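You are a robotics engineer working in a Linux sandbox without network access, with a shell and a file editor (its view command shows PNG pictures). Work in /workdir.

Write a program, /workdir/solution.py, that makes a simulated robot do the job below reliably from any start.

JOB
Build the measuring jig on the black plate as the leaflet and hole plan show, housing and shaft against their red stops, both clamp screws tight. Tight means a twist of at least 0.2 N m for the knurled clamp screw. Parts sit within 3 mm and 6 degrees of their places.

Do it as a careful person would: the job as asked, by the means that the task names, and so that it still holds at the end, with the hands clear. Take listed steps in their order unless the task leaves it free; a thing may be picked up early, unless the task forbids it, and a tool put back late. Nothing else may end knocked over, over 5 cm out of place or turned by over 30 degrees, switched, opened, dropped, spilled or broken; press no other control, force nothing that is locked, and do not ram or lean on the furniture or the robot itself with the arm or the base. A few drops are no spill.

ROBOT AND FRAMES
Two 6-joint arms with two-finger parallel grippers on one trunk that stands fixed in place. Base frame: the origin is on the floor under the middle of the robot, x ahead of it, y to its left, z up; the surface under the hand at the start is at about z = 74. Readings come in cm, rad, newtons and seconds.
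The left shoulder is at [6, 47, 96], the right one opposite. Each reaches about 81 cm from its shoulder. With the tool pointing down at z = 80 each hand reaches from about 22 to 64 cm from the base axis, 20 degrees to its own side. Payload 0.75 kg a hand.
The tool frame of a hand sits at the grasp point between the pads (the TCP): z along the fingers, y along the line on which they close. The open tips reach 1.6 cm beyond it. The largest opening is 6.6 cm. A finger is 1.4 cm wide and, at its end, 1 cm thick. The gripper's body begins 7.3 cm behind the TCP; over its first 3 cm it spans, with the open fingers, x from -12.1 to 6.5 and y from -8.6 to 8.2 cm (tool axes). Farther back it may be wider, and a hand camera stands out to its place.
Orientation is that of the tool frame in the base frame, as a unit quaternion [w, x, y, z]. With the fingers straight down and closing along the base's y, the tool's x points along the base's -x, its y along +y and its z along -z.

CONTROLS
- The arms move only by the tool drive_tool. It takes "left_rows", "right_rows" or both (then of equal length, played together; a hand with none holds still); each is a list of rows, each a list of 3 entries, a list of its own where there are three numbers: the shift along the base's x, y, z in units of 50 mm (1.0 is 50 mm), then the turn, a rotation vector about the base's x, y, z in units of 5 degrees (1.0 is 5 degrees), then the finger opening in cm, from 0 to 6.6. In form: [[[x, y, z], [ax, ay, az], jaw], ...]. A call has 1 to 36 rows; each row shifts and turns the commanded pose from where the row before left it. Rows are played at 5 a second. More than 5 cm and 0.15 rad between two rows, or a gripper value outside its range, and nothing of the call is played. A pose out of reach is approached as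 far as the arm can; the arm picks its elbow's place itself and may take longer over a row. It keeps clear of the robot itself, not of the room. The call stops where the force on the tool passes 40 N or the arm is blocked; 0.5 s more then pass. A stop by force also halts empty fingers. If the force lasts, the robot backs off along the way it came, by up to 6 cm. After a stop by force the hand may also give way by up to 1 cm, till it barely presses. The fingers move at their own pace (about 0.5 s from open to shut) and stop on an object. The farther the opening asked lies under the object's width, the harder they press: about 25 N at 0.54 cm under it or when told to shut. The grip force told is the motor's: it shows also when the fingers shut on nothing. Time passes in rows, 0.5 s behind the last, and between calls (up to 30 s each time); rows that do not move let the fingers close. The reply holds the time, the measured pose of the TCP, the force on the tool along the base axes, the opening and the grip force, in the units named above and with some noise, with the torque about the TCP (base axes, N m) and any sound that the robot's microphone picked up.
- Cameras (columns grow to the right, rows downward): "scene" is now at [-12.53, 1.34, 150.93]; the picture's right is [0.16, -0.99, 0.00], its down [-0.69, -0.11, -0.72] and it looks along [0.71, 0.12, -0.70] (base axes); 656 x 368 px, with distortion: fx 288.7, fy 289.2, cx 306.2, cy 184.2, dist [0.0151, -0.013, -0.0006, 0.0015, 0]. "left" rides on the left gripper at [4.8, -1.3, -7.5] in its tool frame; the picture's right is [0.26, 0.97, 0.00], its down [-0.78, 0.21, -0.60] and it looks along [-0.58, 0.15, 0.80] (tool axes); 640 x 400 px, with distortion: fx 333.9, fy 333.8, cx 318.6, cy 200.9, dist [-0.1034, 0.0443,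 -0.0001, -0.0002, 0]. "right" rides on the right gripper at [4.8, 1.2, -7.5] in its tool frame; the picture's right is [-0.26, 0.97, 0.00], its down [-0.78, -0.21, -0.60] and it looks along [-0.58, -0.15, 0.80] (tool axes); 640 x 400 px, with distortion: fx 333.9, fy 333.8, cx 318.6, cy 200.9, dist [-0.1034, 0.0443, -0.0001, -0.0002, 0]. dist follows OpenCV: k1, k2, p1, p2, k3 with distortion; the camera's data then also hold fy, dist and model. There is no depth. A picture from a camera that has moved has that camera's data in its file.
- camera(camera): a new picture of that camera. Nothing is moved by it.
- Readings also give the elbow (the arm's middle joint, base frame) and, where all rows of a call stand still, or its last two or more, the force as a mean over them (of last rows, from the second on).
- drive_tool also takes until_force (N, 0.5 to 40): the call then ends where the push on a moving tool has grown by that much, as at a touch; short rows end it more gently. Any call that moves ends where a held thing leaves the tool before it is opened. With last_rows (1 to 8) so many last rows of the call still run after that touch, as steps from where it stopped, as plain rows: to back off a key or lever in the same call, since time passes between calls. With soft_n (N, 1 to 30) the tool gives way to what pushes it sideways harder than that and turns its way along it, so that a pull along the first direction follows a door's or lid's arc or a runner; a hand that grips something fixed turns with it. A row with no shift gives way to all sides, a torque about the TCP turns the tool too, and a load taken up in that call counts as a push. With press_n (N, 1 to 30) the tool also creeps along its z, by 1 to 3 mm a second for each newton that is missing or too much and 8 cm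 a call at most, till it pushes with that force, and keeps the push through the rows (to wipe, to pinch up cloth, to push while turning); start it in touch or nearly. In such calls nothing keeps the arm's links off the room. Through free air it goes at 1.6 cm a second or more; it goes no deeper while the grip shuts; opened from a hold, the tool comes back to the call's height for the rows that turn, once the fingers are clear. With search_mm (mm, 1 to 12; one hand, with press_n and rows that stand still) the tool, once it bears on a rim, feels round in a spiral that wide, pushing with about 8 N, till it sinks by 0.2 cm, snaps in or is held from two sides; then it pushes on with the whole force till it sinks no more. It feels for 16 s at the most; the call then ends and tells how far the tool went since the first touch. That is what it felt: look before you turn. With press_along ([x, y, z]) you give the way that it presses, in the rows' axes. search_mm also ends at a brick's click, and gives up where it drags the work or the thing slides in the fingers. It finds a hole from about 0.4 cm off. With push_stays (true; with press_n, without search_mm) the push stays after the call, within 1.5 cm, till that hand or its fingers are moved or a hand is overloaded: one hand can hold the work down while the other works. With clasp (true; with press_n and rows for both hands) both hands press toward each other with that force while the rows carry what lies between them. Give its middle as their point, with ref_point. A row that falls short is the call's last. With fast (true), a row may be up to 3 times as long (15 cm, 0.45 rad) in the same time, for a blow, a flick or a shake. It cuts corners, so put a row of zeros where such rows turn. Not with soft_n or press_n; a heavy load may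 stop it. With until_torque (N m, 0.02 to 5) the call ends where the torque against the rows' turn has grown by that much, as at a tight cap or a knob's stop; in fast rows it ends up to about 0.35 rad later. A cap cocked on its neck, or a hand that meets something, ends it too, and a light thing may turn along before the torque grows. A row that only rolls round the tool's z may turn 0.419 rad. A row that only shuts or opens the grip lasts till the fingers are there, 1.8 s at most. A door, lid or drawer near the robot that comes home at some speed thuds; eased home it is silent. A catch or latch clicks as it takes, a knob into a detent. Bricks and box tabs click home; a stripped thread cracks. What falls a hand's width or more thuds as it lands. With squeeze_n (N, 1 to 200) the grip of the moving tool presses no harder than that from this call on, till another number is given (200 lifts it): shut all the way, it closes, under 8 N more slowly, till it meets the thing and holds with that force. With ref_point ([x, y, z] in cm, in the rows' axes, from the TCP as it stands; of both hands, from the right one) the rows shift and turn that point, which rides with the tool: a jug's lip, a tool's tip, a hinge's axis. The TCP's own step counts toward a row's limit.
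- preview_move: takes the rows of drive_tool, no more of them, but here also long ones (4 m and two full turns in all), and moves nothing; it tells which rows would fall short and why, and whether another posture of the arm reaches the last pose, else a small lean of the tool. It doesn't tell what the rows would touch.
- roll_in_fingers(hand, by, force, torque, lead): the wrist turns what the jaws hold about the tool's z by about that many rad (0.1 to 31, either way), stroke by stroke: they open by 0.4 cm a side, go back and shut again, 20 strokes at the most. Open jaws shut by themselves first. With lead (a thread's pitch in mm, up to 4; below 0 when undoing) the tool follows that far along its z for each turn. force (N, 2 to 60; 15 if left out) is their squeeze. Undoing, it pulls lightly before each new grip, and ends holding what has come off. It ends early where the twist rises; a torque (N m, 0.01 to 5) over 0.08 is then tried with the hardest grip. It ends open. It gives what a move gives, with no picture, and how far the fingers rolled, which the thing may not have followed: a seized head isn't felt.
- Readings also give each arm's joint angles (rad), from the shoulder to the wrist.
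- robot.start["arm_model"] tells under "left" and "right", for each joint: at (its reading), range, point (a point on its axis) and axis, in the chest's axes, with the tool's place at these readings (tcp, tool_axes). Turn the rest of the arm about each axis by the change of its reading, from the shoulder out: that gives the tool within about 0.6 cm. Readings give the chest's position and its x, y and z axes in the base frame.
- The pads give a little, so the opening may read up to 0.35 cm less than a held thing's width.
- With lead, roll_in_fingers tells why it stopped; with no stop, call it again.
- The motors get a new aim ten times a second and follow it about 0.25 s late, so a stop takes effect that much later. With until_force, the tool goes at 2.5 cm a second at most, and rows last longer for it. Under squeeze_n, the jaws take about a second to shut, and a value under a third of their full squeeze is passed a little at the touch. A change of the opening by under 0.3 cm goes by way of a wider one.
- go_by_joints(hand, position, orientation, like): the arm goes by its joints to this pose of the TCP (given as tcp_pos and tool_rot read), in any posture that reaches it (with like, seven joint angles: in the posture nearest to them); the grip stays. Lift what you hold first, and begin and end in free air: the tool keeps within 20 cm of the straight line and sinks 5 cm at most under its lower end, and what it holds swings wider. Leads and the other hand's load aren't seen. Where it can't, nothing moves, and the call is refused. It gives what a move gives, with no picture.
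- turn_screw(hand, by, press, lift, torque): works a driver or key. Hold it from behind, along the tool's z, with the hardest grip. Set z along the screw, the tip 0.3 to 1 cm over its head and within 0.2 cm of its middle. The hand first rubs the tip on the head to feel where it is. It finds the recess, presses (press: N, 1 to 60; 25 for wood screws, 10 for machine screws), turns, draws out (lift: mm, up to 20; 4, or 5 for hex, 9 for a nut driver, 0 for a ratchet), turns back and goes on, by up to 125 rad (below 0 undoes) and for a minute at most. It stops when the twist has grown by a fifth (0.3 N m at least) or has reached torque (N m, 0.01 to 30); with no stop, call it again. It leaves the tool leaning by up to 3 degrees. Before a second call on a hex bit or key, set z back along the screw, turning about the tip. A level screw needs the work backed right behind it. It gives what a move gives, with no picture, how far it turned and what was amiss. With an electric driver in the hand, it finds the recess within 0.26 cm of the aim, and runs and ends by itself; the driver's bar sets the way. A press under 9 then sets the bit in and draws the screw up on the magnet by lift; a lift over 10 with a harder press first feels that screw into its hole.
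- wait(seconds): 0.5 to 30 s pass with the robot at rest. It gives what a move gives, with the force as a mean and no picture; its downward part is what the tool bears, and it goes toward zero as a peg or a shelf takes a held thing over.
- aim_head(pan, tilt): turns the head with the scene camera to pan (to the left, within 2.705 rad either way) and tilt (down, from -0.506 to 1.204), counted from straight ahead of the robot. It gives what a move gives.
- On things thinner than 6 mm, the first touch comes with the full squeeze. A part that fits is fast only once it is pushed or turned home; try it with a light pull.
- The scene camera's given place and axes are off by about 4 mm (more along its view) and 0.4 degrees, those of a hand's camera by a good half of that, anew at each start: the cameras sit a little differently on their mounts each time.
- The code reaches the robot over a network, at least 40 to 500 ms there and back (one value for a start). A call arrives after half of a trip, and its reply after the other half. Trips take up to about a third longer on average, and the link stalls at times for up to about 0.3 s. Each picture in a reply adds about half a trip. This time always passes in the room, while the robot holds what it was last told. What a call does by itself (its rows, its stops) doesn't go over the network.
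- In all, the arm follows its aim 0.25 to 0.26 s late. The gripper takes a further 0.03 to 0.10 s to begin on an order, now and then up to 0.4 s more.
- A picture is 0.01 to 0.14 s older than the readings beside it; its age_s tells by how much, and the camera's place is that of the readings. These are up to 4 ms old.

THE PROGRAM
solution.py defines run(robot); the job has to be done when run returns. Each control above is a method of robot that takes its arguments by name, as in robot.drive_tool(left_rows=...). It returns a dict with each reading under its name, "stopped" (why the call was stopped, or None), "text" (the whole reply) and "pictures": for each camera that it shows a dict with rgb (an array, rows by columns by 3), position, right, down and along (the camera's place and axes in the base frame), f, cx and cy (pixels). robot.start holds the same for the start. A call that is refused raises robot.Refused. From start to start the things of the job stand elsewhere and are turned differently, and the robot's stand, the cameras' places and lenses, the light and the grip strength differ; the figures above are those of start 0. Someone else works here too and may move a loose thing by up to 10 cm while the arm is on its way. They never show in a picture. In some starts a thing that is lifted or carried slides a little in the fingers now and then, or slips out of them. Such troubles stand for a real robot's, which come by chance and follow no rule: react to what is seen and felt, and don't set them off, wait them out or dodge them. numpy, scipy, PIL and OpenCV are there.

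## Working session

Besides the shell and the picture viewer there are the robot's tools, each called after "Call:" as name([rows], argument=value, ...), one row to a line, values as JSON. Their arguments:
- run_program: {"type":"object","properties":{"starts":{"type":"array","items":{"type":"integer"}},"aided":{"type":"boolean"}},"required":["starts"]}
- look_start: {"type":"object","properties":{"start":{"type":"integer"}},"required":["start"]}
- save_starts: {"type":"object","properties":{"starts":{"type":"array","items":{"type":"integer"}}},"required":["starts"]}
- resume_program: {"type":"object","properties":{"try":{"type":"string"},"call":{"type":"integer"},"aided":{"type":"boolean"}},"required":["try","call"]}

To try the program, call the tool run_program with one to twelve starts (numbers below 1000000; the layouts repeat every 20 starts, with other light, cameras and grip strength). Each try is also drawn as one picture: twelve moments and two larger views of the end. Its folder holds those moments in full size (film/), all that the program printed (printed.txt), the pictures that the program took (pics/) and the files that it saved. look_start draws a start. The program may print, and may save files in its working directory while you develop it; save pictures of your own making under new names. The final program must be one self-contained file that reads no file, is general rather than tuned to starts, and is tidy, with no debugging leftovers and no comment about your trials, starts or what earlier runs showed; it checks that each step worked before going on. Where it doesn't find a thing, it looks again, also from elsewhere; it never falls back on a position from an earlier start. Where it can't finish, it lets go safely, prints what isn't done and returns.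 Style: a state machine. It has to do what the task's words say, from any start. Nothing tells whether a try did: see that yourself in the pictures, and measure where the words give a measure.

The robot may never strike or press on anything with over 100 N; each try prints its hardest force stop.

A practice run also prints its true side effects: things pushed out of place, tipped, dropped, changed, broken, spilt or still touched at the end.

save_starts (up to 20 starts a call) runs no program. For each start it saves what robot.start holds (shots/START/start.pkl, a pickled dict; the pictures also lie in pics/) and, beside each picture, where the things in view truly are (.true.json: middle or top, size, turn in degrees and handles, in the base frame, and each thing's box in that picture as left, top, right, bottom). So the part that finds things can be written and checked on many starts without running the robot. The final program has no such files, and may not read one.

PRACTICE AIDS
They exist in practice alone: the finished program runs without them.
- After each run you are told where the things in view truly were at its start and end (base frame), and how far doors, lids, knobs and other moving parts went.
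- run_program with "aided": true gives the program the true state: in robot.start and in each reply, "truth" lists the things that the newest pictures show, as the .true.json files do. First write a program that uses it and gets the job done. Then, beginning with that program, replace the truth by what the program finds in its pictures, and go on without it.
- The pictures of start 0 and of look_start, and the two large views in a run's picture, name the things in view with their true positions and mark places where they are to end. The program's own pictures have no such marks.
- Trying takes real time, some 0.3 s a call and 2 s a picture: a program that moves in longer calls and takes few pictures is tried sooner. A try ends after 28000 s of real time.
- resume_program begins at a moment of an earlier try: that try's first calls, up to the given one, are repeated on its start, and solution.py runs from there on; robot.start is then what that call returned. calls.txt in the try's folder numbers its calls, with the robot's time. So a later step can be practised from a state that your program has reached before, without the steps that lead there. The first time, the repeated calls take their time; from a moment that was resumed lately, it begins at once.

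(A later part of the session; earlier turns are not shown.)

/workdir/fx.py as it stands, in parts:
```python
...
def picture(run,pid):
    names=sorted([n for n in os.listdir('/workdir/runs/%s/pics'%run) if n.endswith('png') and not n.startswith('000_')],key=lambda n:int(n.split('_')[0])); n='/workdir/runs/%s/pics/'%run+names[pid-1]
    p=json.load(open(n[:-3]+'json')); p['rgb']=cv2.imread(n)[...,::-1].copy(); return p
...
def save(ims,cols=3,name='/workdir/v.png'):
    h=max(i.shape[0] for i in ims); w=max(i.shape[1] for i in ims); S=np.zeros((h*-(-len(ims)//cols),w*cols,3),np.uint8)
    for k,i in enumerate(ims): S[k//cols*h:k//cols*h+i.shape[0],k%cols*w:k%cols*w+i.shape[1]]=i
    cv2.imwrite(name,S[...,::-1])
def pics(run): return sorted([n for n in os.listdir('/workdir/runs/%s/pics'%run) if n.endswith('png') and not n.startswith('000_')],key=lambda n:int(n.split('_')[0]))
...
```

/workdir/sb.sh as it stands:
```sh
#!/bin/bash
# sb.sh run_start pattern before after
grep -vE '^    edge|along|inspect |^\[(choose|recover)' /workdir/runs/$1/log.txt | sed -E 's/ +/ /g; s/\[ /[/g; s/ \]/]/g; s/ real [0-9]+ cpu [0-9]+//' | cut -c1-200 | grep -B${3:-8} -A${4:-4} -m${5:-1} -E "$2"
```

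View /workdir/runs/024_start68/film.png

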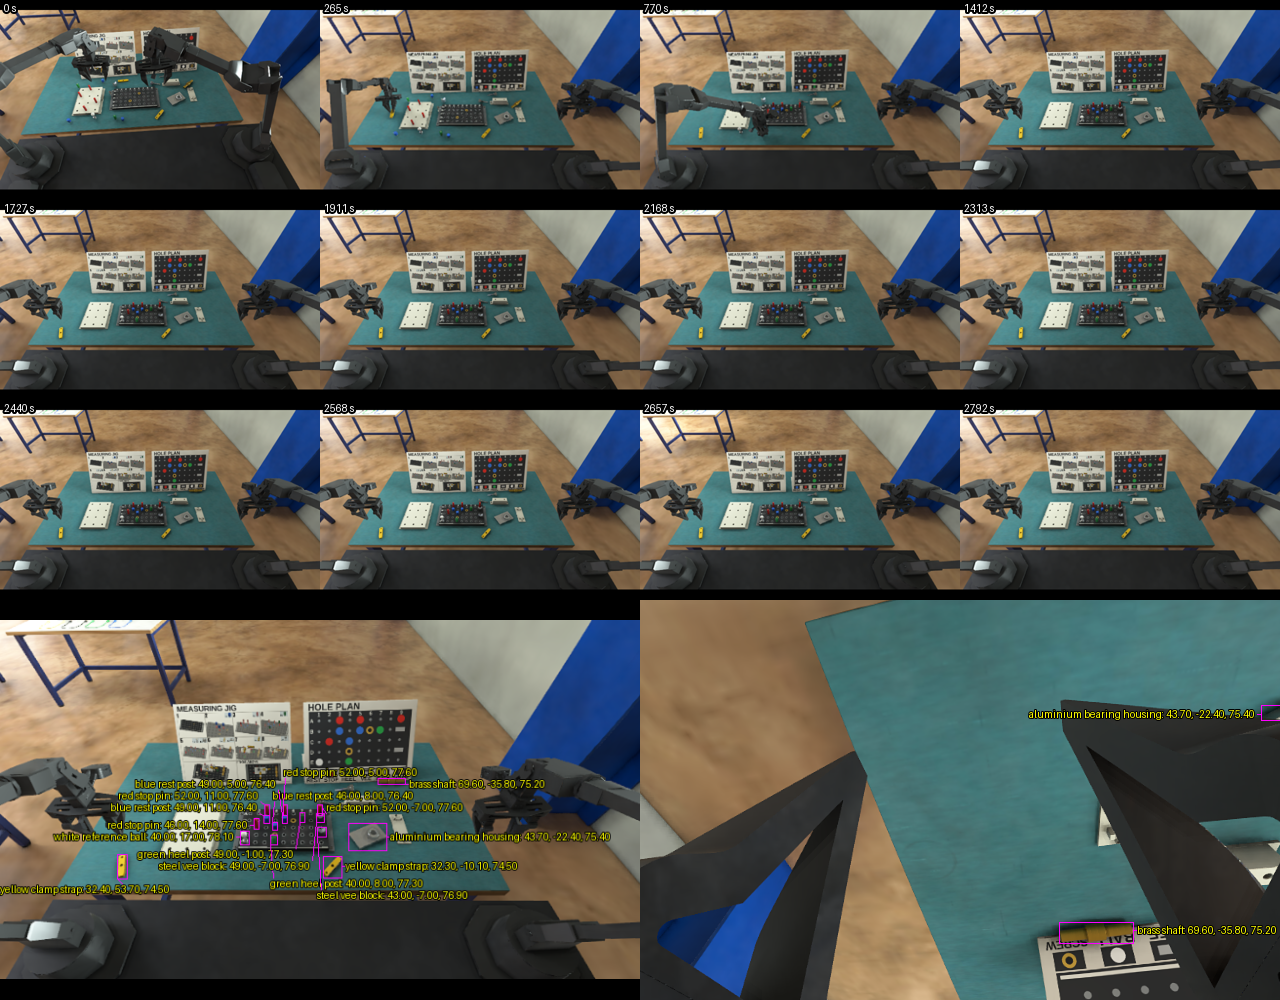

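```bash
cd /workdir; ./sb.sh 024_start68 "no proper hold of the shaft" 14 12; cat fx.py; cat src/s45_find.py
```

```text
 confirm 0.87 13.4 [0.07 -0.04 1.73 0.11 0.62 0.26] []
 
[fetch] call 653 pic 96 sim 1044 shaft [9.68 -38.59 -0.99] > the vees right cost 0.6 lean 11d w2.4
 sync True [-0.03 -0.89 -2.58 0.59 1.37 -0.9] [-1.33 -4.71 8.17 -2.81 -2.19 2.9 2.32 -5.44 0.21 -3.28 -1.47 2.42]
 sync True [-0.37 -9.7 3.79 -0.08 -0.09 9.66] [0.36 2.43 5.51 -1.27 -2.48 1.39 1.55 0.95 -2.76 -1.76 3.66 3.6]
 locate ['0.93', '0.97', '0.97'] [0.11 0.24 -0.33 0.19 0.16 0.06] [9.69 -38.57 -1.02]
 locate ['0.95', '0.99', '0.99'] [0. -0.02 0.23 0. 0. 0.01] [9.69 -38.57 -1.]
 locate ['0.95', '0.99', '0.99'] [0.1 -0.06 0.42 0.01 0.01 -0.02] [9.7 -38.57 -0.96]
 off [-1.11 0. -1.7 -0. 0.06 -0.]
 grip [-1.11 0. -1.7 -0. 0.06 -0.] 2.34 2.4 20.8
 
[put] call 670 pic 99 sim 1070 lean 11d
 !! 672 stopped (right hand): the held thing left the tool; the commanded pose is now the measured one {'stopped (right hand)': 'the held thing left the tool; the commanded pose is now the measured on
 sync True [-0.28 -0.09 -0.01 1.64 -0.97 -0.75] [-1.91 0.2 3.33 -1.27 5.01 -0.18 -0.06 0.93 -8.76 0.19 0.48 2.1]
SETBACK the fingers have no proper hold of the shaft 
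 
[search] call 676 pic 99 sim 1086 
 sync True [-0.13 -2.28 -58.67 0.28 85.06 -13.71] [-1.91 0.2 -2.67 -1.12 8. -4.18 0.04 -0.26 -8.76 0.19 0.48 -1.9]
 sync True [-4.13 -11.82 23.41 -2.05 -13.48 -3.46] [-2.17 0.2 -6.09 -1.12 8. -2.55 0.04 3.39 -8.76 0.72 3.71 -1.9]
search 0 2 ['shaft'] [[2.0, -4.0], [-4.0, 2.0]]
 sync True [0.79 -5.71 10.63 -1.16 -2.83 3.88] [-2.17 2.33 -6.09 -2.62 8. -2.55 0.72 3.39 -8.72 0.72 3.69 -0.96]
 sync True [-3.8 -1.72 -0. -0.94 -3.22 -4.48] [-1.09 2.33 -10.16 -2.62 8. -1.49 0.72 4.4 -8.72 2.02 3.69 -0.96]
search 1 4 ['shaft'] [[-4.0, 2.0], [2.0, -3.0]]
 sync True [-0.73 2.11 -4.82 -0.45 3.56 -0.92] [-1.09 2.33 -11.28 -1.8 8. -1.49 1.06 3.46 -8.72 2.02 7.68 -1.71]
 sync True [1.73 -5.51 3.13 2.14 6.38 0.93] [-1.33 -4.24 8.17 -2.81 -2.19 2.9 2.97 -5.44 -2.03 -3.28 2.28 2.94]
 sync True [1.63 -3.9 8.04 0.54 -7.9 1.34] [-1.96 -4.24 7.85 -2.81 -2.19 0.92 2.97 -3.24 -2.03 -1.65 -0.55 2.94]
 sync True [-0.58 -3.09 1.29 -2.1 1.79 1.54] [-0.79 -2.62 7.85 -2.81 -1.5 0.92 2.97 -3.24 -2.31 -2.2 -0.55 2.94]
# replay recorded fits: from fx import *; F=fits('014_start20'); show(F[k])
from fake import *
import dv,os,cv2
G=dv.__dict__; _f=G['fit']; _v=View.__init__; exec(open('/workdir/src/xh.py').read(),G); G['fit']=_f; View.__init__=_v; G['LOG']=print
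def picture(run,pid):
    names=sorted([n for n in os.listdir('/workdir/runs/%s/pics'%run) if n.endswith('png') and not n.startswith('000_')],key=lambda n:int(n.split('_')[0])); n='/workdir/runs/%s/pics/'%run+names[pid-1]
    p=json.load(open(n[:-3]+'json')); p['rgb']=cv2.imread(n)[...,::-1].copy(); return p
def fits(run):
    f=open('/workdir/runs/%s/fits.pkl'%run,'rb'); out=[]
    try:
        while 1: out.append((run,)+G['loads'](pickle.load(f)))
    except EOFError: return out
def views(rec): return [View(picture(rec[0],pid),pose,fg,sl) for pid,pose,fg,sl in rec[4]]
def sname(s): return [k for k,v in G.items() if v is s][0]
def show(rec,pose=None,size=200,scale=2,k=-1): return overlay(views(rec)[k],[(rec[2],rec[7][0] if pose is None else pose)],size,scale,bodies=rec[5][1] if len(rec[5])>1 else ())
def state(run,n): return G['loads'](open('/workdir/runs/%s/st/%d.pkl'%(run,n),'rb').read(),Fake(pickle.load(open('/workdir/runs/%s/st/start'%run,'rb'))))[0]
def save(ims,cols=3,name='/workdir/v.png'):
    h=max(i.shape[0] for i in ims); w=max(i.shape[1] for i in ims); S=np.zeros((h*-(-len(ims)//cols),w*cols,3),np.uint8)
    for k,i in enumerate(ims): S[k//cols*h:k//cols*h+i.shape[0],k%cols*w:k%cols*w+i.shape[1]]=i
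    cv2.imwrite(name,S[...,::-1])
def pics(run): return sorted([n for n in os.listdir('/workdir/runs/%s/pics'%run) if n.endswith('png') and not n.startswith('000_')],key=lambda n:int(n.split('_')[0]))
def hand_view(c,run,pid):
    side=pics(run)[pid-1][:-4].split('_')[1]
    if side=='scene': return None
    p=picture(run,pid); a=[a for a in c.arms if a.side==side][0]; v=HandView.__new__(HandView)
    v.picture,v.arm,v.joints,v.opening=p,a,backward(inverse(a.shoulder)@camera_pose(p)@inverse(a.mount)),6.6; View.__init__(v,p,np.eye(4)); v.update(); return v
def survey(run,last,first=1):
    c=state(run,min(int(n[:-4]) for n in os.listdir('/workdir/runs/%s/st'%run) if n[0]!='s')).cell
    c.views=[v for v in (hand_view(c,run,k) for k in range(first,last+1)) if v]; return c


# ---------------------------------------------------------------------------------------------
# Finding things: colours in several views mark out space, shapes are laid into it, edges decide
# ---------------------------------------------------------------------------------------------

SURE = 0.6
WIDE_REACHES = (0.6, 0.45, 0.3, 0.2, 0.12, 0.07, 0.05)


def colour_covers(view):
    """How surely each pixel shows the mat, and each of the things' colours."""
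    red, blue, _ = chroma(view)
    mat = table_cover(view).astype(np.float32)

    def around(image, weight):
        small = cv2.resize(np.dstack([image * weight, weight + 1e-3]), None, fx=0.25, fy=0.25, interpolation=cv2.INTER_AREA)
        small = cv2.GaussianBlur(small, (0, 0), 7)
        return cv2.resize(small[..., 0] / small[..., 1], image.shape[::-1])

    plain = mat
    for _ in range(3):
        redder = cv2.GaussianBlur(red, (0, 0), 0.8) - around(red, plain)
        tint = np.hypot(redder * np.where(redder > 0, 1, 0.6), 0.6 * (blue - around(blue, plain)))
        plain = mat * ramp(-tint, -0.125, -0.05)
    mat = plain
    covers = {'mat': mat, 'blue': ramp(blue, 0.33, 0.5) * ramp(-red, 0.1, 0.3),
              'red': ramp(red, 0.45, 0.7) * ramp(blue, -0.45, -0.3),
              'green': ramp(-red, 0.4, 0.6) * ramp(-blue, 0.22, 0.38),
              'yellow': ramp(red, -0.2, -0.05) * ramp(-red, -0.6, -0.4) * ramp(-blue, 0.3, 0.5)}
    covers['grey'] = np.maximum(1 - sum(covers.values()), 0)
    return covers


def depths(shape, pose, eye, rays, grow=0.0):
    """How far along each unit ray the posed shape begins."""
    eye, rays = apply(inverse(pose), eye[None])[0], rays @ pose[:3, :3]
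    toward = shape.centre - eye
    near = toward @ toward - np.maximum(rays @ toward, 0) ** 2 < (shape.radius + 2 * grow) ** 2
    found = np.full(len(rays), np.inf)
    found[near] = shape.entry(eye, rays[near], grow)
    return found


def bodies_of(things):
    return [(PLATE, UPRIGHT)] + [(thing.shape, thing.pose) for thing in things]


def heights(bodies, spots):
    """Height of the topmost surface over each (x, y)."""
    eye = np.r_[spots.mean(0), 1e4]
    rays = unit(np.c_[spots, np.zeros(len(spots))] - eye)
    tops = [eye[Z] + rays[:, Z] * depths(shape, pose, eye, rays) for shape, pose in bodies]
    return np.max(tops + [np.full(len(spots), TABLE)], 0)


class Clues:
    """What a view shows beyond the known bodies, at half its resolution. Where one of them is the
    background (`backed`), a grey thing cannot be told from it."""

    def __init__(self, view, mat, walls, grow=0.2):
        self.view, self.eye, self.grow = view, place(view.pose), grow
        self.shape = view.grey[::2, ::2].shape
        self.rays = view.rays(2 * grid(*map(np.arange, self.shape))[:, ::-1])
        self.covers = {colour: cover[::2, ::2].ravel() for colour, cover in colour_covers(view).items()}
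        landing = self.eye + self.rays * ((TABLE - self.eye[Z]) / np.minimum(self.rays[:, Z], -1e-3))[:, None]
        self.backed = np.zeros(len(self.rays), bool)
        self.depth = np.where(within(mat, landing, 0.3), np.inf, 0)
        for (shape, pose), margin in [(body, 0.12) for body in view.fingers] + [(body, 1.0) for body in walls]:
            open_ = np.nonzero(self.depth)[0]
            self.depth[open_[np.isfinite(depths(shape, pose, self.eye, self.rays[open_], margin))]] = 0

    def explain(self, shape, pose, colour):
        """Account for a body. On a large flat top, what differs from it in brightness still counts."""
        depth = depths(shape, pose, self.eye, self.rays, self.grow)
        front = np.nonzero(depth < self.depth)[0]
        self.depth[front] = depth[front]
        self.covers[colour][front] = self.covers['grey'][front] = 0
        self.backed[front] = True
        if shape in (PLATE, PIN_RACK, SCREW_RACK):
            broad = cv2.medianBlur(np.uint8(255 * self.covers['yellow'].reshape(self.shape)), 5)
            self.covers['yellow'][front] *= broad.ravel()[front] / 255
            local = apply(inverse(pose), self.eye + self.rays[front] * depth[front, None])
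            top = shape.corners[shape.corners[:, Z] == shape.corners[:, Z].max()].max(0)
            top = front[(local[:, Z] > top[Z]) & (np.abs(local[:, :2]) < top[:2] - 0.5).all(1)]
            if len(top) > 200:
                shade = np.log(cv2.medianBlur(np.uint8(self.view.grey), 9)[::2, ::2].ravel()[top] + 8.0)
                self.backed[top] = False
                coloured = sum(self.covers[one][top] for one in ('blue', 'red', 'green', 'yellow'))
                self.covers['grey'][top] = ramp(np.abs(shade - np.median(shade)), 0.2, 0.45) * np.maximum(1 - coloured, 0)

    def weigh(self, points, colour):
        """For each point: how much this view has to say, and from -1 to 1 whether it shows the colour."""
        pixels, distance = self.view.pixels(points), length(points - self.eye.astype(points.dtype))
        inside, (columns, rows) = self.view.inside(pixels), (pixels.T / 2 + 0.5).astype(np.int32)
        cells = inside * (rows * self.shape[1] + columns)
        weight = inside * (distance < self.depth[cells] + 2 * self.grow) * np.minimum(28 / distance, 1.2) ** 2
        verdict = 1.3 * self.covers[colour] - 0.7 * self.covers['mat'] - 0.3
        if colour == 'grey':
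            weight *= 1 - 0.75 * self.backed[cells]
        else:
            verdict += 0.55 * self.covers['grey']
        return weight, verdict[cells]


def evidence(clues, points, colour):
    points, total, weights = np.asfortranarray(points, np.float32), 0.0, 0.3
    for one in clues:
        weight, verdict = one.weigh(points, colour)
        total, weights = total + weight * verdict, weights + weight
    return total / weights


def lay_into(kind, seed, field, ground):
    """The (score, pose) at which the kind best fills the field, for each way to lie and to face.
    A small thing close to a higher one may also lean or hang at any angle."""
    shape, small, found = kind.shape, kind.shape.radius < 5.3, []

    def rank(poses, feet, lie):
        if lie is not None:
            under = apply(poses, feet - shape.centre)
            poses[:, Z, 3] += (ground(under) - under[..., Z]).max(1)
        scores = field(apply(poses, kind.filling - shape.centre)).mean(1)
        scores -= np.maximum(field(apply(poses, kind.halo - shape.centre)), 0).mean(1)
        scores -= 0.08 if lie is None else 0.15 * length(poses[:, Z, :3] - lie[Z, :3])
        order = np.argsort(-scores)
        return poses[order], scores[order]

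    def improve(poses, feet, lie):
        lean = 0.2 * (small and feet is kind.feet)
        quick, thorough = (1.0, 1.0, 0.6, 0.4, 0.2), (1.4, 1.0, 1.0, 0.7, 0.5, 0.4, 0.3, 0.2, 0.1)
        for spread in quick if lie is not None and small else thorough:
            poses = np.repeat(poses[:8], 24, 0)
            moves = RANDOM.normal(size=(len(poses), 6)) * spread * np.r_[np.full(3, 0.1 * shape.radius), lean, lean, 0.2]
            moves[::24], moves[::2, 3:5], moves[::3, 5] = 0, 0, 0
            poses[:, :3, 3] += moves[:, :3]
            poses[:, :3, :3] = Rotation.from_rotvec(moves[:, 3:]).as_matrix() @ poses[:, :3, :3]
            poses, scores = rank(poses, feet, lie)
        return scores[0], poses[0] @ shift(*-shape.centre)

    ways = [(lie, kind.feet) for lie in kind.lies]
    if kind.spigot and ground(seed) > TABLE + 1.5:
        ways.append((UPRIGHT, kind.feet[kind.feet[:, Z] > shape.corners[:, Z].min() + kind.spigot - 0.02]))
    filled = field.points[(field.values.ravel() > 0.6 * field.values.max()) & (length(field.points[:, :2] - seed) < 2)]
    if small and ground.values.max() > TABLE + 1 and len(filled):
        ways.append((None, kind.feet))
    for lie, feet in ways:
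        if lie is None:
            poses = shift(*RANDOM.choice(filled, 2000).T)
            poses[:, :3, :3] = Rotation.from_quat(RANDOM.normal(size=(2000, 4))).as_matrix()
            poses = poses @ shift(*(shape.centre - RANDOM.choice(kind.filling, 2000)).T)
        else:
            steps = np.linspace(-0.6, 0.6, 7) * min(shape.radius, 6)
            spots = grid(steps, steps, [0] if abs(lie[Z, Z]) == 1 and len(kind.twins) > 2 else np.arange(0, 360, 15) * DEG)
            poses = shift(seed[X] + spots[:, 0], seed[Y] + spots[:, 1]) @ turn(Z, spots[:, 2]) @ lie
        poses, scores = rank(poses, feet, lie)
        poses = poses[scores > max(scores[0] - 0.3, -0.1)]
        for _ in range(4):
            if len(poses):
                alike = np.einsum('pij,tij->pt', poses[:, :3, :3], poses[0, :3, :3] @ kind.twins[:, :3, :3]).max(1) > 2.2
                found.append(improve(poses[alike], feet, lie))
                poses = poses[~alike]
    return found


def recognise(kinds, seed, clues, bodies):
    """The likeliest (merit, thing) of these kinds around the seed."""
    reach = max(kind.shape.radius + 0.6 * min(kind.shape.radius, 6) for kind in kinds) + 0.5
    step = max(0.17, reach / 36)
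    ground = Lookup(lambda spots: heights(bodies, spots), seed[:2] - reach, seed[:2] + reach, step)
    probes = np.c_[seed[:2] + min(reach / 3, 3) * grid([-1, 0, 1], [-1, 0, 1]), np.full(9, ground(seed) + 1.2)]
    says = np.array([one.weigh(probes, 'grey')[0].sum() for one in clues])
    clues = [clues[k] for k in np.argsort(-says)[:6] if says[k] > 0.5]
    if not clues:
        return 0.0, None
    field = Lookup(lambda points: evidence(clues, points, kinds[0].colour) * (points[:, Z] > ground(points) - step / 2),
                   np.r_[seed[:2] - reach, TABLE - step], np.r_[seed[:2] + reach, min(ground.values.max() + 7, 8)], step)
    guesses = sorted([(score, pose, kind) for kind in kinds for score, pose in lay_into(kind, seed, field, ground)],
                     key=lambda guess: -guess[0])
    guesses = [guess for guess in guesses[:10] if guess[0] > max(0.1, guesses[0][0] - 0.25)]
    views, results = [one.view for one in clues], []
    for stage, count in enumerate((10, 3)):
        results = []
        for score, pose, kind in guesses[:count]:
            lean = 0.004 if kind.shape.radius > 5.3 else 0.08
            coarse = np.geomspace(0.3 + 0.08 * kind.shape.radius, 0.2, 4 if lean > 0.01 else 8)
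            pose, support, extent = fit(kind.shape, pose, views[:3 + 2 * stage], (0.4, 0.4, 0.15, lean, lean, 0.3), bodies,
                                        (0.3, 0.2, 0.12, 0.08) if stage else coarse)
            DEBUG and print('      ', kind.name, seed, '%.2f %.2f %.0f' % (score, support, extent), place(pose), pose[2, :3], stage)
            results.append((support * extent / (extent + 3) + 0.25 * score, score, pose, kind))
        results.sort(key=lambda result: -result[0])
        guesses = [result[1:] for result in results if result[0] > max(0.45, results[0][0] - 0.15)]
    return (results[0][0], Thing(results[0][3], results[0][2])) if results else (0.0, None)


def standing_screw(seat, clues, bodies):
    """The screw that stands or leans in this thread, or None. Its edges have to show it, for its
    colour is that of the jig."""
    says = [one.weigh(place(seat.pose)[None] + UP, 'grey')[0][0] for one in clues]
    views = [clues[k].view for k in np.argsort(says)[-3:]]
    starts = [*moved(seat.pose, np.outer([0, -0.35, -0.7], UP)), *seat.pose @ TOPPLING]
    fits = [fit(SCREW, start, views, (0.4, 0.4, 0.15, 0.08, 0.08, 0.3), bodies, WIDE_REACHES) for start in starts]
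    pose, support, extent = max(fits, key=lambda one: one[1] * one[2] / (one[2] + 3))
    if support * extent / (extent + 3) > SURE:
        screw = Thing(SCREWS, pose)
        screw.seat = seat if seat.takes(moved(pose, (SCREW_STANDING - pose[Z, 3]) * UP)) else None
        return screw


def find_things(clues, known, centre, reach):
    """The things within reach of the centre that the clues show and that are not known yet, and
    the places where something shows that is not recognised."""
    things, doubts = list(known), []

    def missing(kinds):
        return [kind for kind in kinds if sum(thing.kind is kind for thing in things) < kind.count]

    def taken(seed, among):
        return any(thing.shape.distance(apply(inverse(thing.pose), np.r_[seed, thing.middle()[Z]][None]))[0] < 0.5
                   for thing in among if thing.kind is not PIN_RACKS)

    for one in clues:
        one.explain(PLATE, UPRIGHT, 'grey')
        for thing in things:
            one.explain(thing.shape, thing.pose, thing.kind.colour)
    for seat in JIG:
        screws = [thing for thing in things if thing.kind is SCREWS]
        if seat.kind in missing([SCREWS]) and not taken(place(seat.pose)[:2], screws):
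            things += filter(None, [standing_screw(seat, clues, bodies_of(things))])
    for group in LOOKALIKES:
        if not missing(group):
            continue
        bodies = bodies_of(things)
        ground = Lookup(lambda spots: heights(bodies, spots), centre - reach, centre + reach, 0.6)
        blur = 0.3 * group[0].shape.radius / ground.step
        strength = np.max([evidence(clues, np.c_[ground.points, ground.values.ravel() + lift], group[0].colour)
                           for lift in (0.6, 1.9, 3.6, 5.6)[:4 if SCREWS in group else 2]], 0).reshape(ground.size)
        strength = ramp(strength, 0.2, 0.6)
        strength = cv2.GaussianBlur(strength, (0, 0), blur) - cv2.GaussianBlur(strength, (0, 0), 3.5 * blur)
        DEBUG and MAPS.append(strength)
        peaks = np.nonzero(((strength == cv2.dilate(strength, np.ones((5, 5)))) & (strength > 0.08)).ravel())[0]
        peaks = peaks[np.argsort(-strength.ravel()[peaks])]
        for seed in ground.points[peaks[:sum(kind.count for kind in missing(group)) + 4]]:
            if missing(group) and not taken(seed, [thing for thing in things if thing.kind in group]):
                for _ in range(3):
                    merit, thing = recognise(missing(group), seed, clues, bodies)
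                    if not 0.3 < merit < 0.66 or thing.shape.radius < 5.3:
                        break
                if merit > 0.66:
                    things.append(thing)
                    bodies.append((thing.shape, thing.pose))
                    for one in clues:
                        one.explain(thing.shape, thing.pose, thing.kind.colour)
                else:
                    doubts.append((merit, seed, group))
        if missing([PIN_RACKS]):
            break
    doubts = [seed for _, seed, group in sorted(doubts, key=lambda doubt: -doubt[0])
              if missing(group) and not taken(seed, things)]
    return things[len(known):], doubts
DEBUG = False; MAPS = []
def LOG(*a): print(*a)
```

```bash
cd /workdir; ./sb.sh 024_start62 "held thing left" 16 50
```

```text
[put] call 814 pic 116 sim 1336 lean 0c
 sync True [1.44 -2.22 -0.01 -2.83 -1.55 0.19] [-0.79 -2.5 6.07 1.69 -4.43 0.2 3.02 -0.49 0.2 0.7 0.77 0.2]
 no rings 26
 in hand 0.79 0.79 14.8 [0.1 -0.6 0.08 -0.1 0.06 -0.05] 2.74
 laid -0.05 [1.23 -0.93 -0.44 -0.57 -0.39 0.05]
 no rings 28
 locate ['0.83', '0.86', '0.87'] [-0.78 -0.28 0.58 0.57 0.39 0.14] [-14.19 12.33 -1.29]
 
[fetch] call 830 pic 118 sim 1360 vee block [-14.96 11.88 -1.29] > D9 right cost 6.1 lean 45c w2.8
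 sync True [-0.02 -1.58 -0.23 -0.02 1.81 0.03] [-0.08 1.45 6.07 0.19 -0.43 1.77 1.71 -0.49 -5.8 -1.04 0.87 -0.46]
 sync True [-10.76 -10.01 6.43 0.1 3.55 -10.8] [-4.18 2.96 -0.33 -1.93 1.66 -2.62 1.03 -0.12 -7.77 -1.56 5.33 1.54]
 locate ['0.91', '0.94', '0.94'] [0.33 -0.79 -0.18 -0.02 -0.02 -0.06] [-14.15 12.25 -1.3]
 locate ['0.91', '0.61', '0.95', '0.95'] [0.02 0.03 -0.13 -0. -0. 0.04] [-14.15 12.25 -1.32]
 locate ['0.92', '0.95', '0.96'] [0.13 0.03 -0.18 -0.01 0. 0.04] [-14.14 12.26 -1.33]
 off [2.24 0. 0.15 0. 0.68 -0.]
 grip [2.24 0. 0.15 0. 0.68 -0.] 2.71 2.8 32.9
 !! 849 stopped in row 2 (right hand): the held thing left the tool; the commanded pose is now the measured one {'stopped in row 2 (right hand)': 'the held thing left the tool; the commanded pose is n
SETBACK the right arm was stopped: stopped in row 2 (right hand): the held thing left the tool; the commanded pose is now the measured one 
 
[search] call 851 pic 121 sim 1393 
 sync False [0.15 -0.55 -0.6 -3.82 0.76 4.] [-1.49 2.96 1.35 -2.03 0.39 -2.62 0.94 0.82 -2.6 -1.71 4.11 -0.43]
 sync True [0.08 -3.84 5.05 -2.79 -0.55 2.17] [-0.9 1.82 -4.65 -2.03 0.39 -3.34 0.94 0.82 -2.6 -1.69 5.76 -0.43]
 sync True [1.72 -4. 2.98 -0. -0.98 -0.28] [-0.08 2.78 6.07 0.19 -1.6 1.77 1.07 -0.49 -2.74 -1.04 0.87 0.63]
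search 0 2 [] []
[inspect] call 862 pic 123 sim 1415 
 sync True [-0.07 -2.71 -0.25 0.91 9.17 0.13] [1. 2.78 2.13 -0.92 -1.6 1.77 1.07 -1.72 -2.74 -1.04 3.65 0.62]
 trim 21 [0.08 -0.02 -0.39 0.01 0.02 0.01]
 sync True [-0.37 0.37 0.56 -0.84 1.19 0.91] [0.62 2.78 5.07 0.17 -1.45 0.92 1.07 -3.05 -2.74 -1.04 3.65 0.62]
 trim 28 [-0.12 -0.45 0.73 -0.01 -0.05 0.02]
 sync True [0.07 -2.44 7.73 0.74 -2.95 -2.53] [0.52 2.78 5.07 0.17 -4.54 0.92 1.07 -1.47 -0.69 2.79 3.65 -1.12]
 sync True [-3.45 -8.71 8.38 2.13 2.33 -0.24] [-1.33 -1.87 -4.65 -2.03 0.39 -3.34 0.94 0.82 -1.78 -0.82 4.64 1.3]
 trim 24 [0.34 -0.03 0. 0.01 0.04 -0.02]
[fetch] call 876 pic 126 sim 1440 vee block [-15.43 11.66 -1.28] > D9 right cost 6.5 lean 45c w2.8
 sync True [0.38 -2.68 6.18 -3.46 -8.63 2.51] [-1.33 -1.87 0.24 -1.64 -2.9 -1.86 0.14 2.61 -1.78 -0.82 4.64 1.3]
 locate ['0.90', '0.94', '0.94'] [0.66 -0.14 -0.23 -0.68 -0.24 0.23] [-14.61 12.14 -1.31]
 locate ['0.92', '0.60', '0.95', '0.95'] [0.13 0.08 -0.2 0. -0. 0.04] [-14.59 12.14 -1.33]
 locate ['0.92', '0.96', '0.96'] [0.01 -0.04 -0.03 -0.01 0. -0.01] [-14.59 12.14 -1.33]
 off [1.17 -0. 0.2 0. 0.02 0.]
 grip [1.17 -0. 0.2 0. 0.02 0.] 2.74 2.8 33.2
 
[put] call 894 pic 129 sim 1465 lean 45d
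 sync True [0.5 -1.78 -0.74 -6.16 1.26 5.58] [1.29 -2.11 -3.22 -5.82 -0.78 2.14 0.3 4.41 -0.82 -0.82 3.87 3.73]
 trim 10 [0.22 -0.1 -0.07 -0. 0.07 -0.05]
 in hand 0.83 0.83 12.4 [-0.11 0.72 -0.09 0.09 0.09 0.04] 2.74
 pressed -0.09 [1.25 -1.75 -0.93 0.14 0.07 0.4]
 trim 15 [0.07 0.13 0.23 0. -0.02 0.03]
 confirm 0.92 13.1 [-0.01 0. 0.42 -0.14 -0.36 0.32] []
 
[fetch] call 912 pic 131 sim 1494 shaft [-4.87 -46.11 -0.79] > the vees right cost 0.7 lean 11d w2.4
 sync True [0.95 -0.52 -3.32 -2.79 1.54 3.72] [0.93 -3.05 -3.74 -3.7 1.19 2.23 -0.44 5.03 1.11 -2.03 1.68 1.18]
 locate ['0.91', '0.95', '0.96'] [-0.35 -0.38 -1.62 0.02 0.16 0.06] [-4.9 -46.15 -0.95]
 locate ['0.93', '0.97', '0.97'] [-0.04 -0.06 -0.17 0. 0. -0.01] [-4.91 -46.16 -0.97]
 locate ['0.94', '0.97', '0.97'] [0.07 -0.13 -0.08 0. 0.02 -0.01] [-4.9 -46.17 -0.98]
 off [-0.36 0. 1.17 -0. -0.47 0.]
 grip [-0.36 0. 1.17 -0. -0.47 0.] 2.33 2.4 32.4
 
[put] call 927 pic 134 sim 1519 lean 11d
 sync True [-0.13 0.47 -2.61 -0.04 2.14 0.03] [0.39 -3.05 -3.38 -3.7 1.91 2.41 -0.44 1.55 -2.2 -1.08 1.2 2.67]
 trim 9 [0.49 0.32 0.32 -0.02 -0.04 0.]
 in hand 0.92 0.92 20.6 [0.09 0.56 0.03 -0.03 0.04 0.08] 2.33
 trim 8 [0.01 0.01 -0.05 -0. -0.04 -0.02]
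 in hand 0.90 0.90 20.6 [-0.01 0.02 0. 0.01 0.02 0.02] 2.33
 laid -0.06 [0.32 -1.17 -0.57 0.44 -0.95 -0.06]
 trim 7 [-0.05 -0.22 0.23 0.01 -0.02 0.]
 pushed 0.90 [0.1] [0. 0. 0. 0. 0. 0.]
 trim 7 [0.02 -0.01 -0.03 0.01 0. -0.]
 pushed 0.91 [0.11] [0. 0. 0. 0. 0. 0.]
```

```bash
cd /workdir; ./sb.sh 024_start62 "no proper hold of the strap" 14 3; ./st.sh 024_start62 | grep -A22 "no proper hold of the strap"; cat src/s42_kinds.py; grep -n "STRAP" src/s15_shapes.py
```

```text
 no rings 17
 locate ['0.96', '0.99', '0.99'] [0.16 0.37 0.06 -0.1 0.57 -0.29] [-12.82 -27.85 -2.15]
 
[fetch] call 1099 pic 180 sim 1766 strap [-12.82 -27.85 -1.65] > the mat right cost 9.5 lean 0c w1.8
 sync True [0.28 -0.06 -1.8 -0.05 1.84 0.42] [0.98 -3.45 -0.25 2.35 -0.99 -0.76 0.57 3.87 -3.42 -0.5 0.06 -0.08]
 locate ['0.96', '0.98', '0.98'] [0.21 -0.17 0.74 -0.01 -0.01 -0.05] [-12.79 -27.87 -2.07]
 locate ['0.97', '0.87', '0.99', '0.99'] [-0.29 0.09 0.17 -0.03 -0.02 0.05] [-12.82 -27.86 -2.06]
 locate ['0.94', '0.96', '0.96'] [-0.01 -0.02 -0.36 -0.01 -0.02 0.05] [-12.82 -27.86 -2.09]
 off [-0.17 0. -0.49 -0. 0.19 0.]
 grip [-0.17 0. -0.49 -0. 0.19 0.] 1.66 1.8 33.2
 
[put] call 1112 pic 183 sim 1784 lean 0c
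 !! 1114 stopped (right hand): the held thing left the tool; the commanded pose is now the measured one {'stopped (right hand)': 'the held thing left the tool; the commanded pose is now the measured o
 sync True [-0.15 -2.72 -1.35 -0.28 2.08 0.14] [0.57 -3.45 -0.25 0.35 0.03 1.36 1.76 7.26 -8.61 -0.5 0.06 1.44]
SETBACK the fingers have no proper hold of the strap 
 
[search] call 1118 pic 183 sim 1795 
 sync True [-2.8 -23.56 -7.04 10.66 5.9 -10.6] [-4.31 -3.45 -0.25 0.35 -2.66 -4.49 1.76 -4.74 -3.59 4.07 0.06 1.44]
SETBACK the fingers have no proper hold of the strap 
[search] call 1118 p183 
search 0 2 [] []
[inspect] call 1127 p185 
[sweep] call 1141 p188 strap [-4.63 -23.09 -1.2] [-2.23 1.34 0.]
[search] call 1152 p188 
search 0 2 [] []
[sweep] call 1161 p190 strap [-6.11 -22.3 -1.21] [-2.29 1.22 0.]
[search] call 1169 p190 
search 0 2 [] []
[sweep] call 1178 p192 strap [-7.62 -21.59 -1.18] [2.33 -1.15 0.]
[search] call 1187 p192 
search 0 2 [] []
[sweep] call 1196 p194 strap [-6.21 -22.29 -1.07] [-2.33 1.15 0.]
[search] call 1204 p194 
search 0 2 [] []
[sweep] call 1213 p196 strap [-7.66 -21.53 -1.2] [-2.33 1.16 0.]
[search] call 1221 p196 
search 0 2 [] []
[sweep] call 1230 p198 strap [-9.07 -20.8 -1.18] [-2.35 1.11 0.]
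[search] call 1238 p198 
search 0 2 [] []
[sweep] call 1247 p200 strap [-10.6 -20.19 -1.15] [2.38 -1.05 0.]


# ---------------------------------------------------------------------------------------------
# The kinds of things, the ways to hold them, and their places in the jig
# ---------------------------------------------------------------------------------------------

UPRIGHT, ON_SIDE, ON_FACE, UPSIDE_DOWN = np.eye(4), turn(Y, 90 * DEG), turn(X, 90 * DEG), turn(Y, np.pi)
FINGERS_DOWN = turn(Y, np.pi)
ROUND, HALF_TURNS = turn(Z, np.arange(0, 360, 15) * DEG), turn(Z, [0, np.pi])
RANDOM = np.random.default_rng(1)
PAD = np.array([0.25, 0.0, 1.0])
JAW_ROOM = 1.2
STOP_LEAN = 0.06
SCREW_STANDING, SCREW_NEARLY_DOWN, SCREW_SEATED, THREAD_PITCH = 4.8, 4.3, 4.1, 0.125
LEANS = np.union1d(np.linspace(-135, 135, 25), [-39.5, 39.5])
TOPPLING = shift(z=-SCREW_STANDING) @ ROUND[::3] @ turn(Y, 0.15) @ shift(z=SCREW_STANDING)
STEEP, ANY_LEAN = LEANS[np.abs(LEANS) < 50], np.union1d(LEANS, np.linspace(-168.75, 180, 32))


def grips(x, z, width, cost=0.0, spins=(0,), leans=LEANS, shorts=(0, 0.35, 0.62)):
    """The (tool pose, width, cost) of ways to take a thing by this point of it. The fingers close
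    along its y, turned by a spin; they lean away from its z, and hold it more or less near their ends."""
    return [(shift(x, 0, z) @ turn(Z, spin * DEG) @ turn(Y, lean * DEG) @ FINGERS_DOWN @ shift(*-PAD) @ shift(z=-short),
             width, cost + risk)
            for spin in spins for lean in leans for short, risk in zip(shorts, (0, 0.4, 1.2))]


class Kind:
    """`lies` are the ways in which it comes to rest, `twins` the poses in which it looks the same.
    Its `stances` are the twins and, at a cost, poses `askew` from which it rights itself."""

    def __init__(self, name, shape, colour, count, lies, twins, holds=(), spigot=0.0, mass=0.03, askew=()):
        self.name, self.shape, self.colour, self.count = name, shape, colour, count
        self.lies, self.twins, self.spigot, self.mass = lies, np.array(twins), spigot, mass
        self.round, self.loose = len(twins) > 2, len(holds) > 0
        self.stances = np.vstack([self.twins] + [self.twins @ pose for pose in askew])
        self.stance_costs = np.where(np.arange(len(self.stances)) < len(twins), 0.0, 2.5)
        points = RANDOM.uniform(shape.corners.min(0) - 1.3, shape.corners.max(0) + 1.3, (12000, 3))
        depth = -shape.distance(points)
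        self.filling = points[(depth > 0.05) & (depth < 0.4)][:90]
        self.halo = points[(depth < -0.3) & (depth > -1.0)][:90]
        self.feet = shape.skin[RANDOM.permutation(len(shape.skin))[:70]]
        holds = [hold for hold in holds if shape.distance(apply(hold[0], hand_points(hold[1] + 0.1)[0])).min() > 0]
        self.holds, self.widths, self.hold_costs = (np.array([hold[k] for hold in holds]) for k in range(3))

    def levelled(self, pose):
        """The same pose; for a round thing, turned about its axis till its y is level."""
        return pose @ turn(Z, np.arctan2(pose[Z, Y], pose[Z, X])) if self.round else pose

    def nearest_twin(self, pose, other):
        """Of the poses that look like this one, the one that is turned most like the other."""
        poses = pose @ self.twins
        best = poses[np.einsum('tij,ij->t', poses[:, :3, :3], other[:3, :3]).argmax()]
        rest = inverse(best) @ other
        return best @ turn(Z, np.arctan2(rest[Y, X] - rest[X, Y], rest[X, X] + rest[Y, Y])) if self.round else best


class Thing:
    """`seat` is the place in the jig that it has been put in, if any; `tight` is for screws."""

    def __init__(self, kind, pose):
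        self.kind, self.shape, self.pose = kind, kind.shape, pose
        self.seat, self.tight = None, False
        self.mishaps, self.mendings, self.rescues = 0, 0, 0

    def middle(self):
        return apply(self.pose, self.shape.centre[None])[0]

    def threaded(self):
        return self.kind is SCREWS and self.seat is not None and self.pose[Z, 3] < SCREW_STANDING - 0.15


PIN_RACKS = Kind('pin rack', PIN_RACK, 'grey', 1, [UPRIGHT], HALF_TURNS)
SCREW_RACKS = Kind('screw rack', SCREW_RACK, 'grey', 1, [UPRIGHT], HALF_TURNS)
CRADLES = Kind('cradle', CRADLE, 'grey', 1, [UPRIGHT], HALF_TURNS)
RESTS = Kind('rest post', REST, 'blue', 3, [UPRIGHT, ON_SIDE, UPSIDE_DOWN], ROUND, grips(0, 1.2, 1.8, leans=ANY_LEAN), 1.2)
STOPS = Kind('stop pin', STOP, 'red', 4, [UPRIGHT, ON_SIDE], ROUND, grips(0, 2.0, 1.2) + grips(0, 3.3, 1.2, 0.4), 1.2)
HEELS = Kind('heel post', HEEL, 'green', 2, [UPRIGHT, ON_SIDE], ROUND, grips(0, 1.6, 1.6) + grips(0, 2.4, 1.6, 0.3), 1.2)
BALLS = Kind('reference ball', BALL, 'grey', 1, [UPRIGHT, ON_SIDE], ROUND,
             grips(0, 1.05, 1.8, leans=LEANS[np.abs(LEANS) > 30]) + grips(0, 1.05, 1.8, 1.5, leans=STEEP), 1.2)
VEES = Kind('vee block', VEE, 'grey', 2, [UPRIGHT, ON_SIDE, ON_FACE, UPSIDE_DOWN], HALF_TURNS,
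            grips(0, 1.2, 1.4, 0, [0], ANY_LEAN) + grips(0, 1.5, 2.8, 0.2, [90], ANY_LEAN)
            + grips(0, 2.2, 2.8, 0.4, [90]), 1.2, 0.07)
SHAFTS = Kind('shaft', SHAFT, 'yellow', 1, [ON_SIDE], np.vstack([ROUND, UPSIDE_DOWN @ ROUND]),
              grips(0, 0, 2.4, leans=90 + STEEP), mass=0.23)
HOUSINGS = Kind('housing', HOUSING, 'grey', 1, [UPRIGHT], [UPRIGHT],
                grips(0, 2.45, 3.5, 0, range(0, 360, 15), STEEP, [0]), mass=0.26)
STRAPS = Kind('strap', STRAP, 'yellow', 2, [UPRIGHT, ON_FACE], [UPRIGHT, shift(z=1) @ turn(X, np.pi)],
              sum((grips(x, 0.97, 1.8, cost, [0, 180], STEEP, [0, 0.2])
                   for x, cost in ((2, 0), (3.1, 0.5), (0, 0.7), (-2.2, 1.5))), []),
              mass=0.08, askew=shift(z=0.5) @ turn(X, [-0.1, 0.1]) @ shift(z=-0.5))
SCREWS = Kind('clamp screw', SCREW, 'grey', 2, [turn(Y, 81 * DEG), UPSIDE_DOWN], ROUND,
              grips(0, 1.5, 2.6, leans=ANY_LEAN), 3.7, 0.07)
LOOKALIKES = [(PIN_RACKS,), (HOUSINGS, CRADLES, SCREW_RACKS), (STOPS,), (RESTS,), (HEELS,), (SHAFTS, STRAPS),
              (HOUSINGS, CRADLES, SCREW_RACKS), (BALLS, SCREWS, VEES)]
ALL_KINDS = list(dict.fromkeys(sum(LOOKALIKES, ())))


class Seat:
    """A pose for a thing. Its point `tip` leads the way; it enters a hole (or takes a pin) by `depth`. The
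    thing comes down from `hover` above that, and in the end it is pushed along `push` against the `stops`."""

    def __init__(self, kind, pose, name, tip, depth=0.0, hover=1.2, push=(0, 0, 0), stops=()):
        self.kind, self.pose, self.name, self.stops = kind, pose, name, stops
        self.tip, self.depth, self.hover, self.push = shift(*tip), depth, hover, np.array(push, float)

    def miss(self, pose):
        """The step from this seat to a thing's pose."""
        return gap(self.kind.nearest_twin(self.pose, pose), pose)

    def gaps(self, pose):
        """How far a thing in this pose stays from each stop; below 0 it leans on the stop."""
        stops = np.reshape([HOLES[hole] + 2.8 * UP for hole in self.stops], (-1, 3))
        return self.kind.shape.distance(apply(inverse(pose), stops)) - 0.6

    def takes(self, pose, slack=0.0):
        """Whether a thing in this pose sits well enough, and against the stops."""
        miss = self.miss(pose)
        return (length(miss[:3]) < 0.22 + slack and length(miss[3:]) < 4 * DEG + slack / 2
                and (self.gaps(pose) < 0.06 + slack / 2).all())

    def is_near(self, pose):
        """Whether a thing in this pose only needs a shove."""
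        return len(self.stops) > 0 and (np.abs(self.miss(pose)) < [0.7, 0.7, 0.2, 0.06, 0.06, 0.14]).all()

    def bears(self, other):
        """Whether the thing in the other seat rests or leans on the thing in this one."""
        return JIG.index(other) > JIG.index(self) and any(
            one.kind.shape.distance(apply(inverse(one.pose) @ two.pose, two.kind.shape.skin)).min() < 0.2
            for one, two in ((self, other), (other, self)))


def in_hole(kind, hole, yaw=0.0):
    return Seat(kind, shift(*HOLES[hole]) @ turn(Z, yaw * DEG), hole, (0, 0, -kind.spigot), kind.spigot)


def on_heel(hole, yaw):
    return Seat(STRAPS, shift(*HOLES[hole]) @ shift(z=3.2) @ turn(Z, yaw * DEG), hole, (3, 0, 0), 0.6)


def on_thread(hole):
    """A screw that stands on the mouth of its thread."""
    return Seat(SCREWS, shift(*HOLES[hole]) @ shift(z=SCREW_STANDING), hole, (0, 0, -SCREW_STANDING), 4.2)


# The hole plan, in the order of the leaflet's steps.
JIG = ([in_hole(RESTS, hole) for hole in ('B3', 'B5', 'C4')]
       + [in_hole(STOPS, hole) for hole in ('A3', 'A5', 'A9', 'C2')]
       + [in_hole(HEELS, hole) for hole in ('B7', 'E4')]
       + [in_hole(BALLS, 'E1'), in_hole(VEES, 'B9', 90), in_hole(VEES, 'D9', 90),
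          Seat(SHAFTS, shift(0.37, -12, 3.0) @ ON_SIDE, 'the vees', (0, 0, 0), hover=2.7, push=(1, 0, 0), stops=['A9']),
          Seat(HOUSINGS, shift(3.0, 4.3, 2.0) @ turn(Z, -90 * DEG), 'the rests', (0, 0, 0), hover=3.0,
               push=(1, 1, 0), stops=['A3', 'A5', 'C2']),
          on_heel('B6', -90), on_heel('D4', 180), on_thread('B6'), on_thread('D4')])
109:STRAP = Shape([prism([(x, side * y) for x, y in ((-3.8, 0.6), (-2.65, 0.9), (3.8, 0.9)) for side in (-1, 1)], Z, 0, 1)],
```

```bash
cd /workdir; cat > t.py <<'E'
from fx import *
run='024_start62'; P=pics(run)
ims=[picture(run,k)['rgb'] for k in (219,220)]
run='024_start68'
ims+=[picture(run,k)['rgb'] for k in (100,101,102,103)]
save(ims,2)
E
python3 t.py
```

```text
(no output)
```

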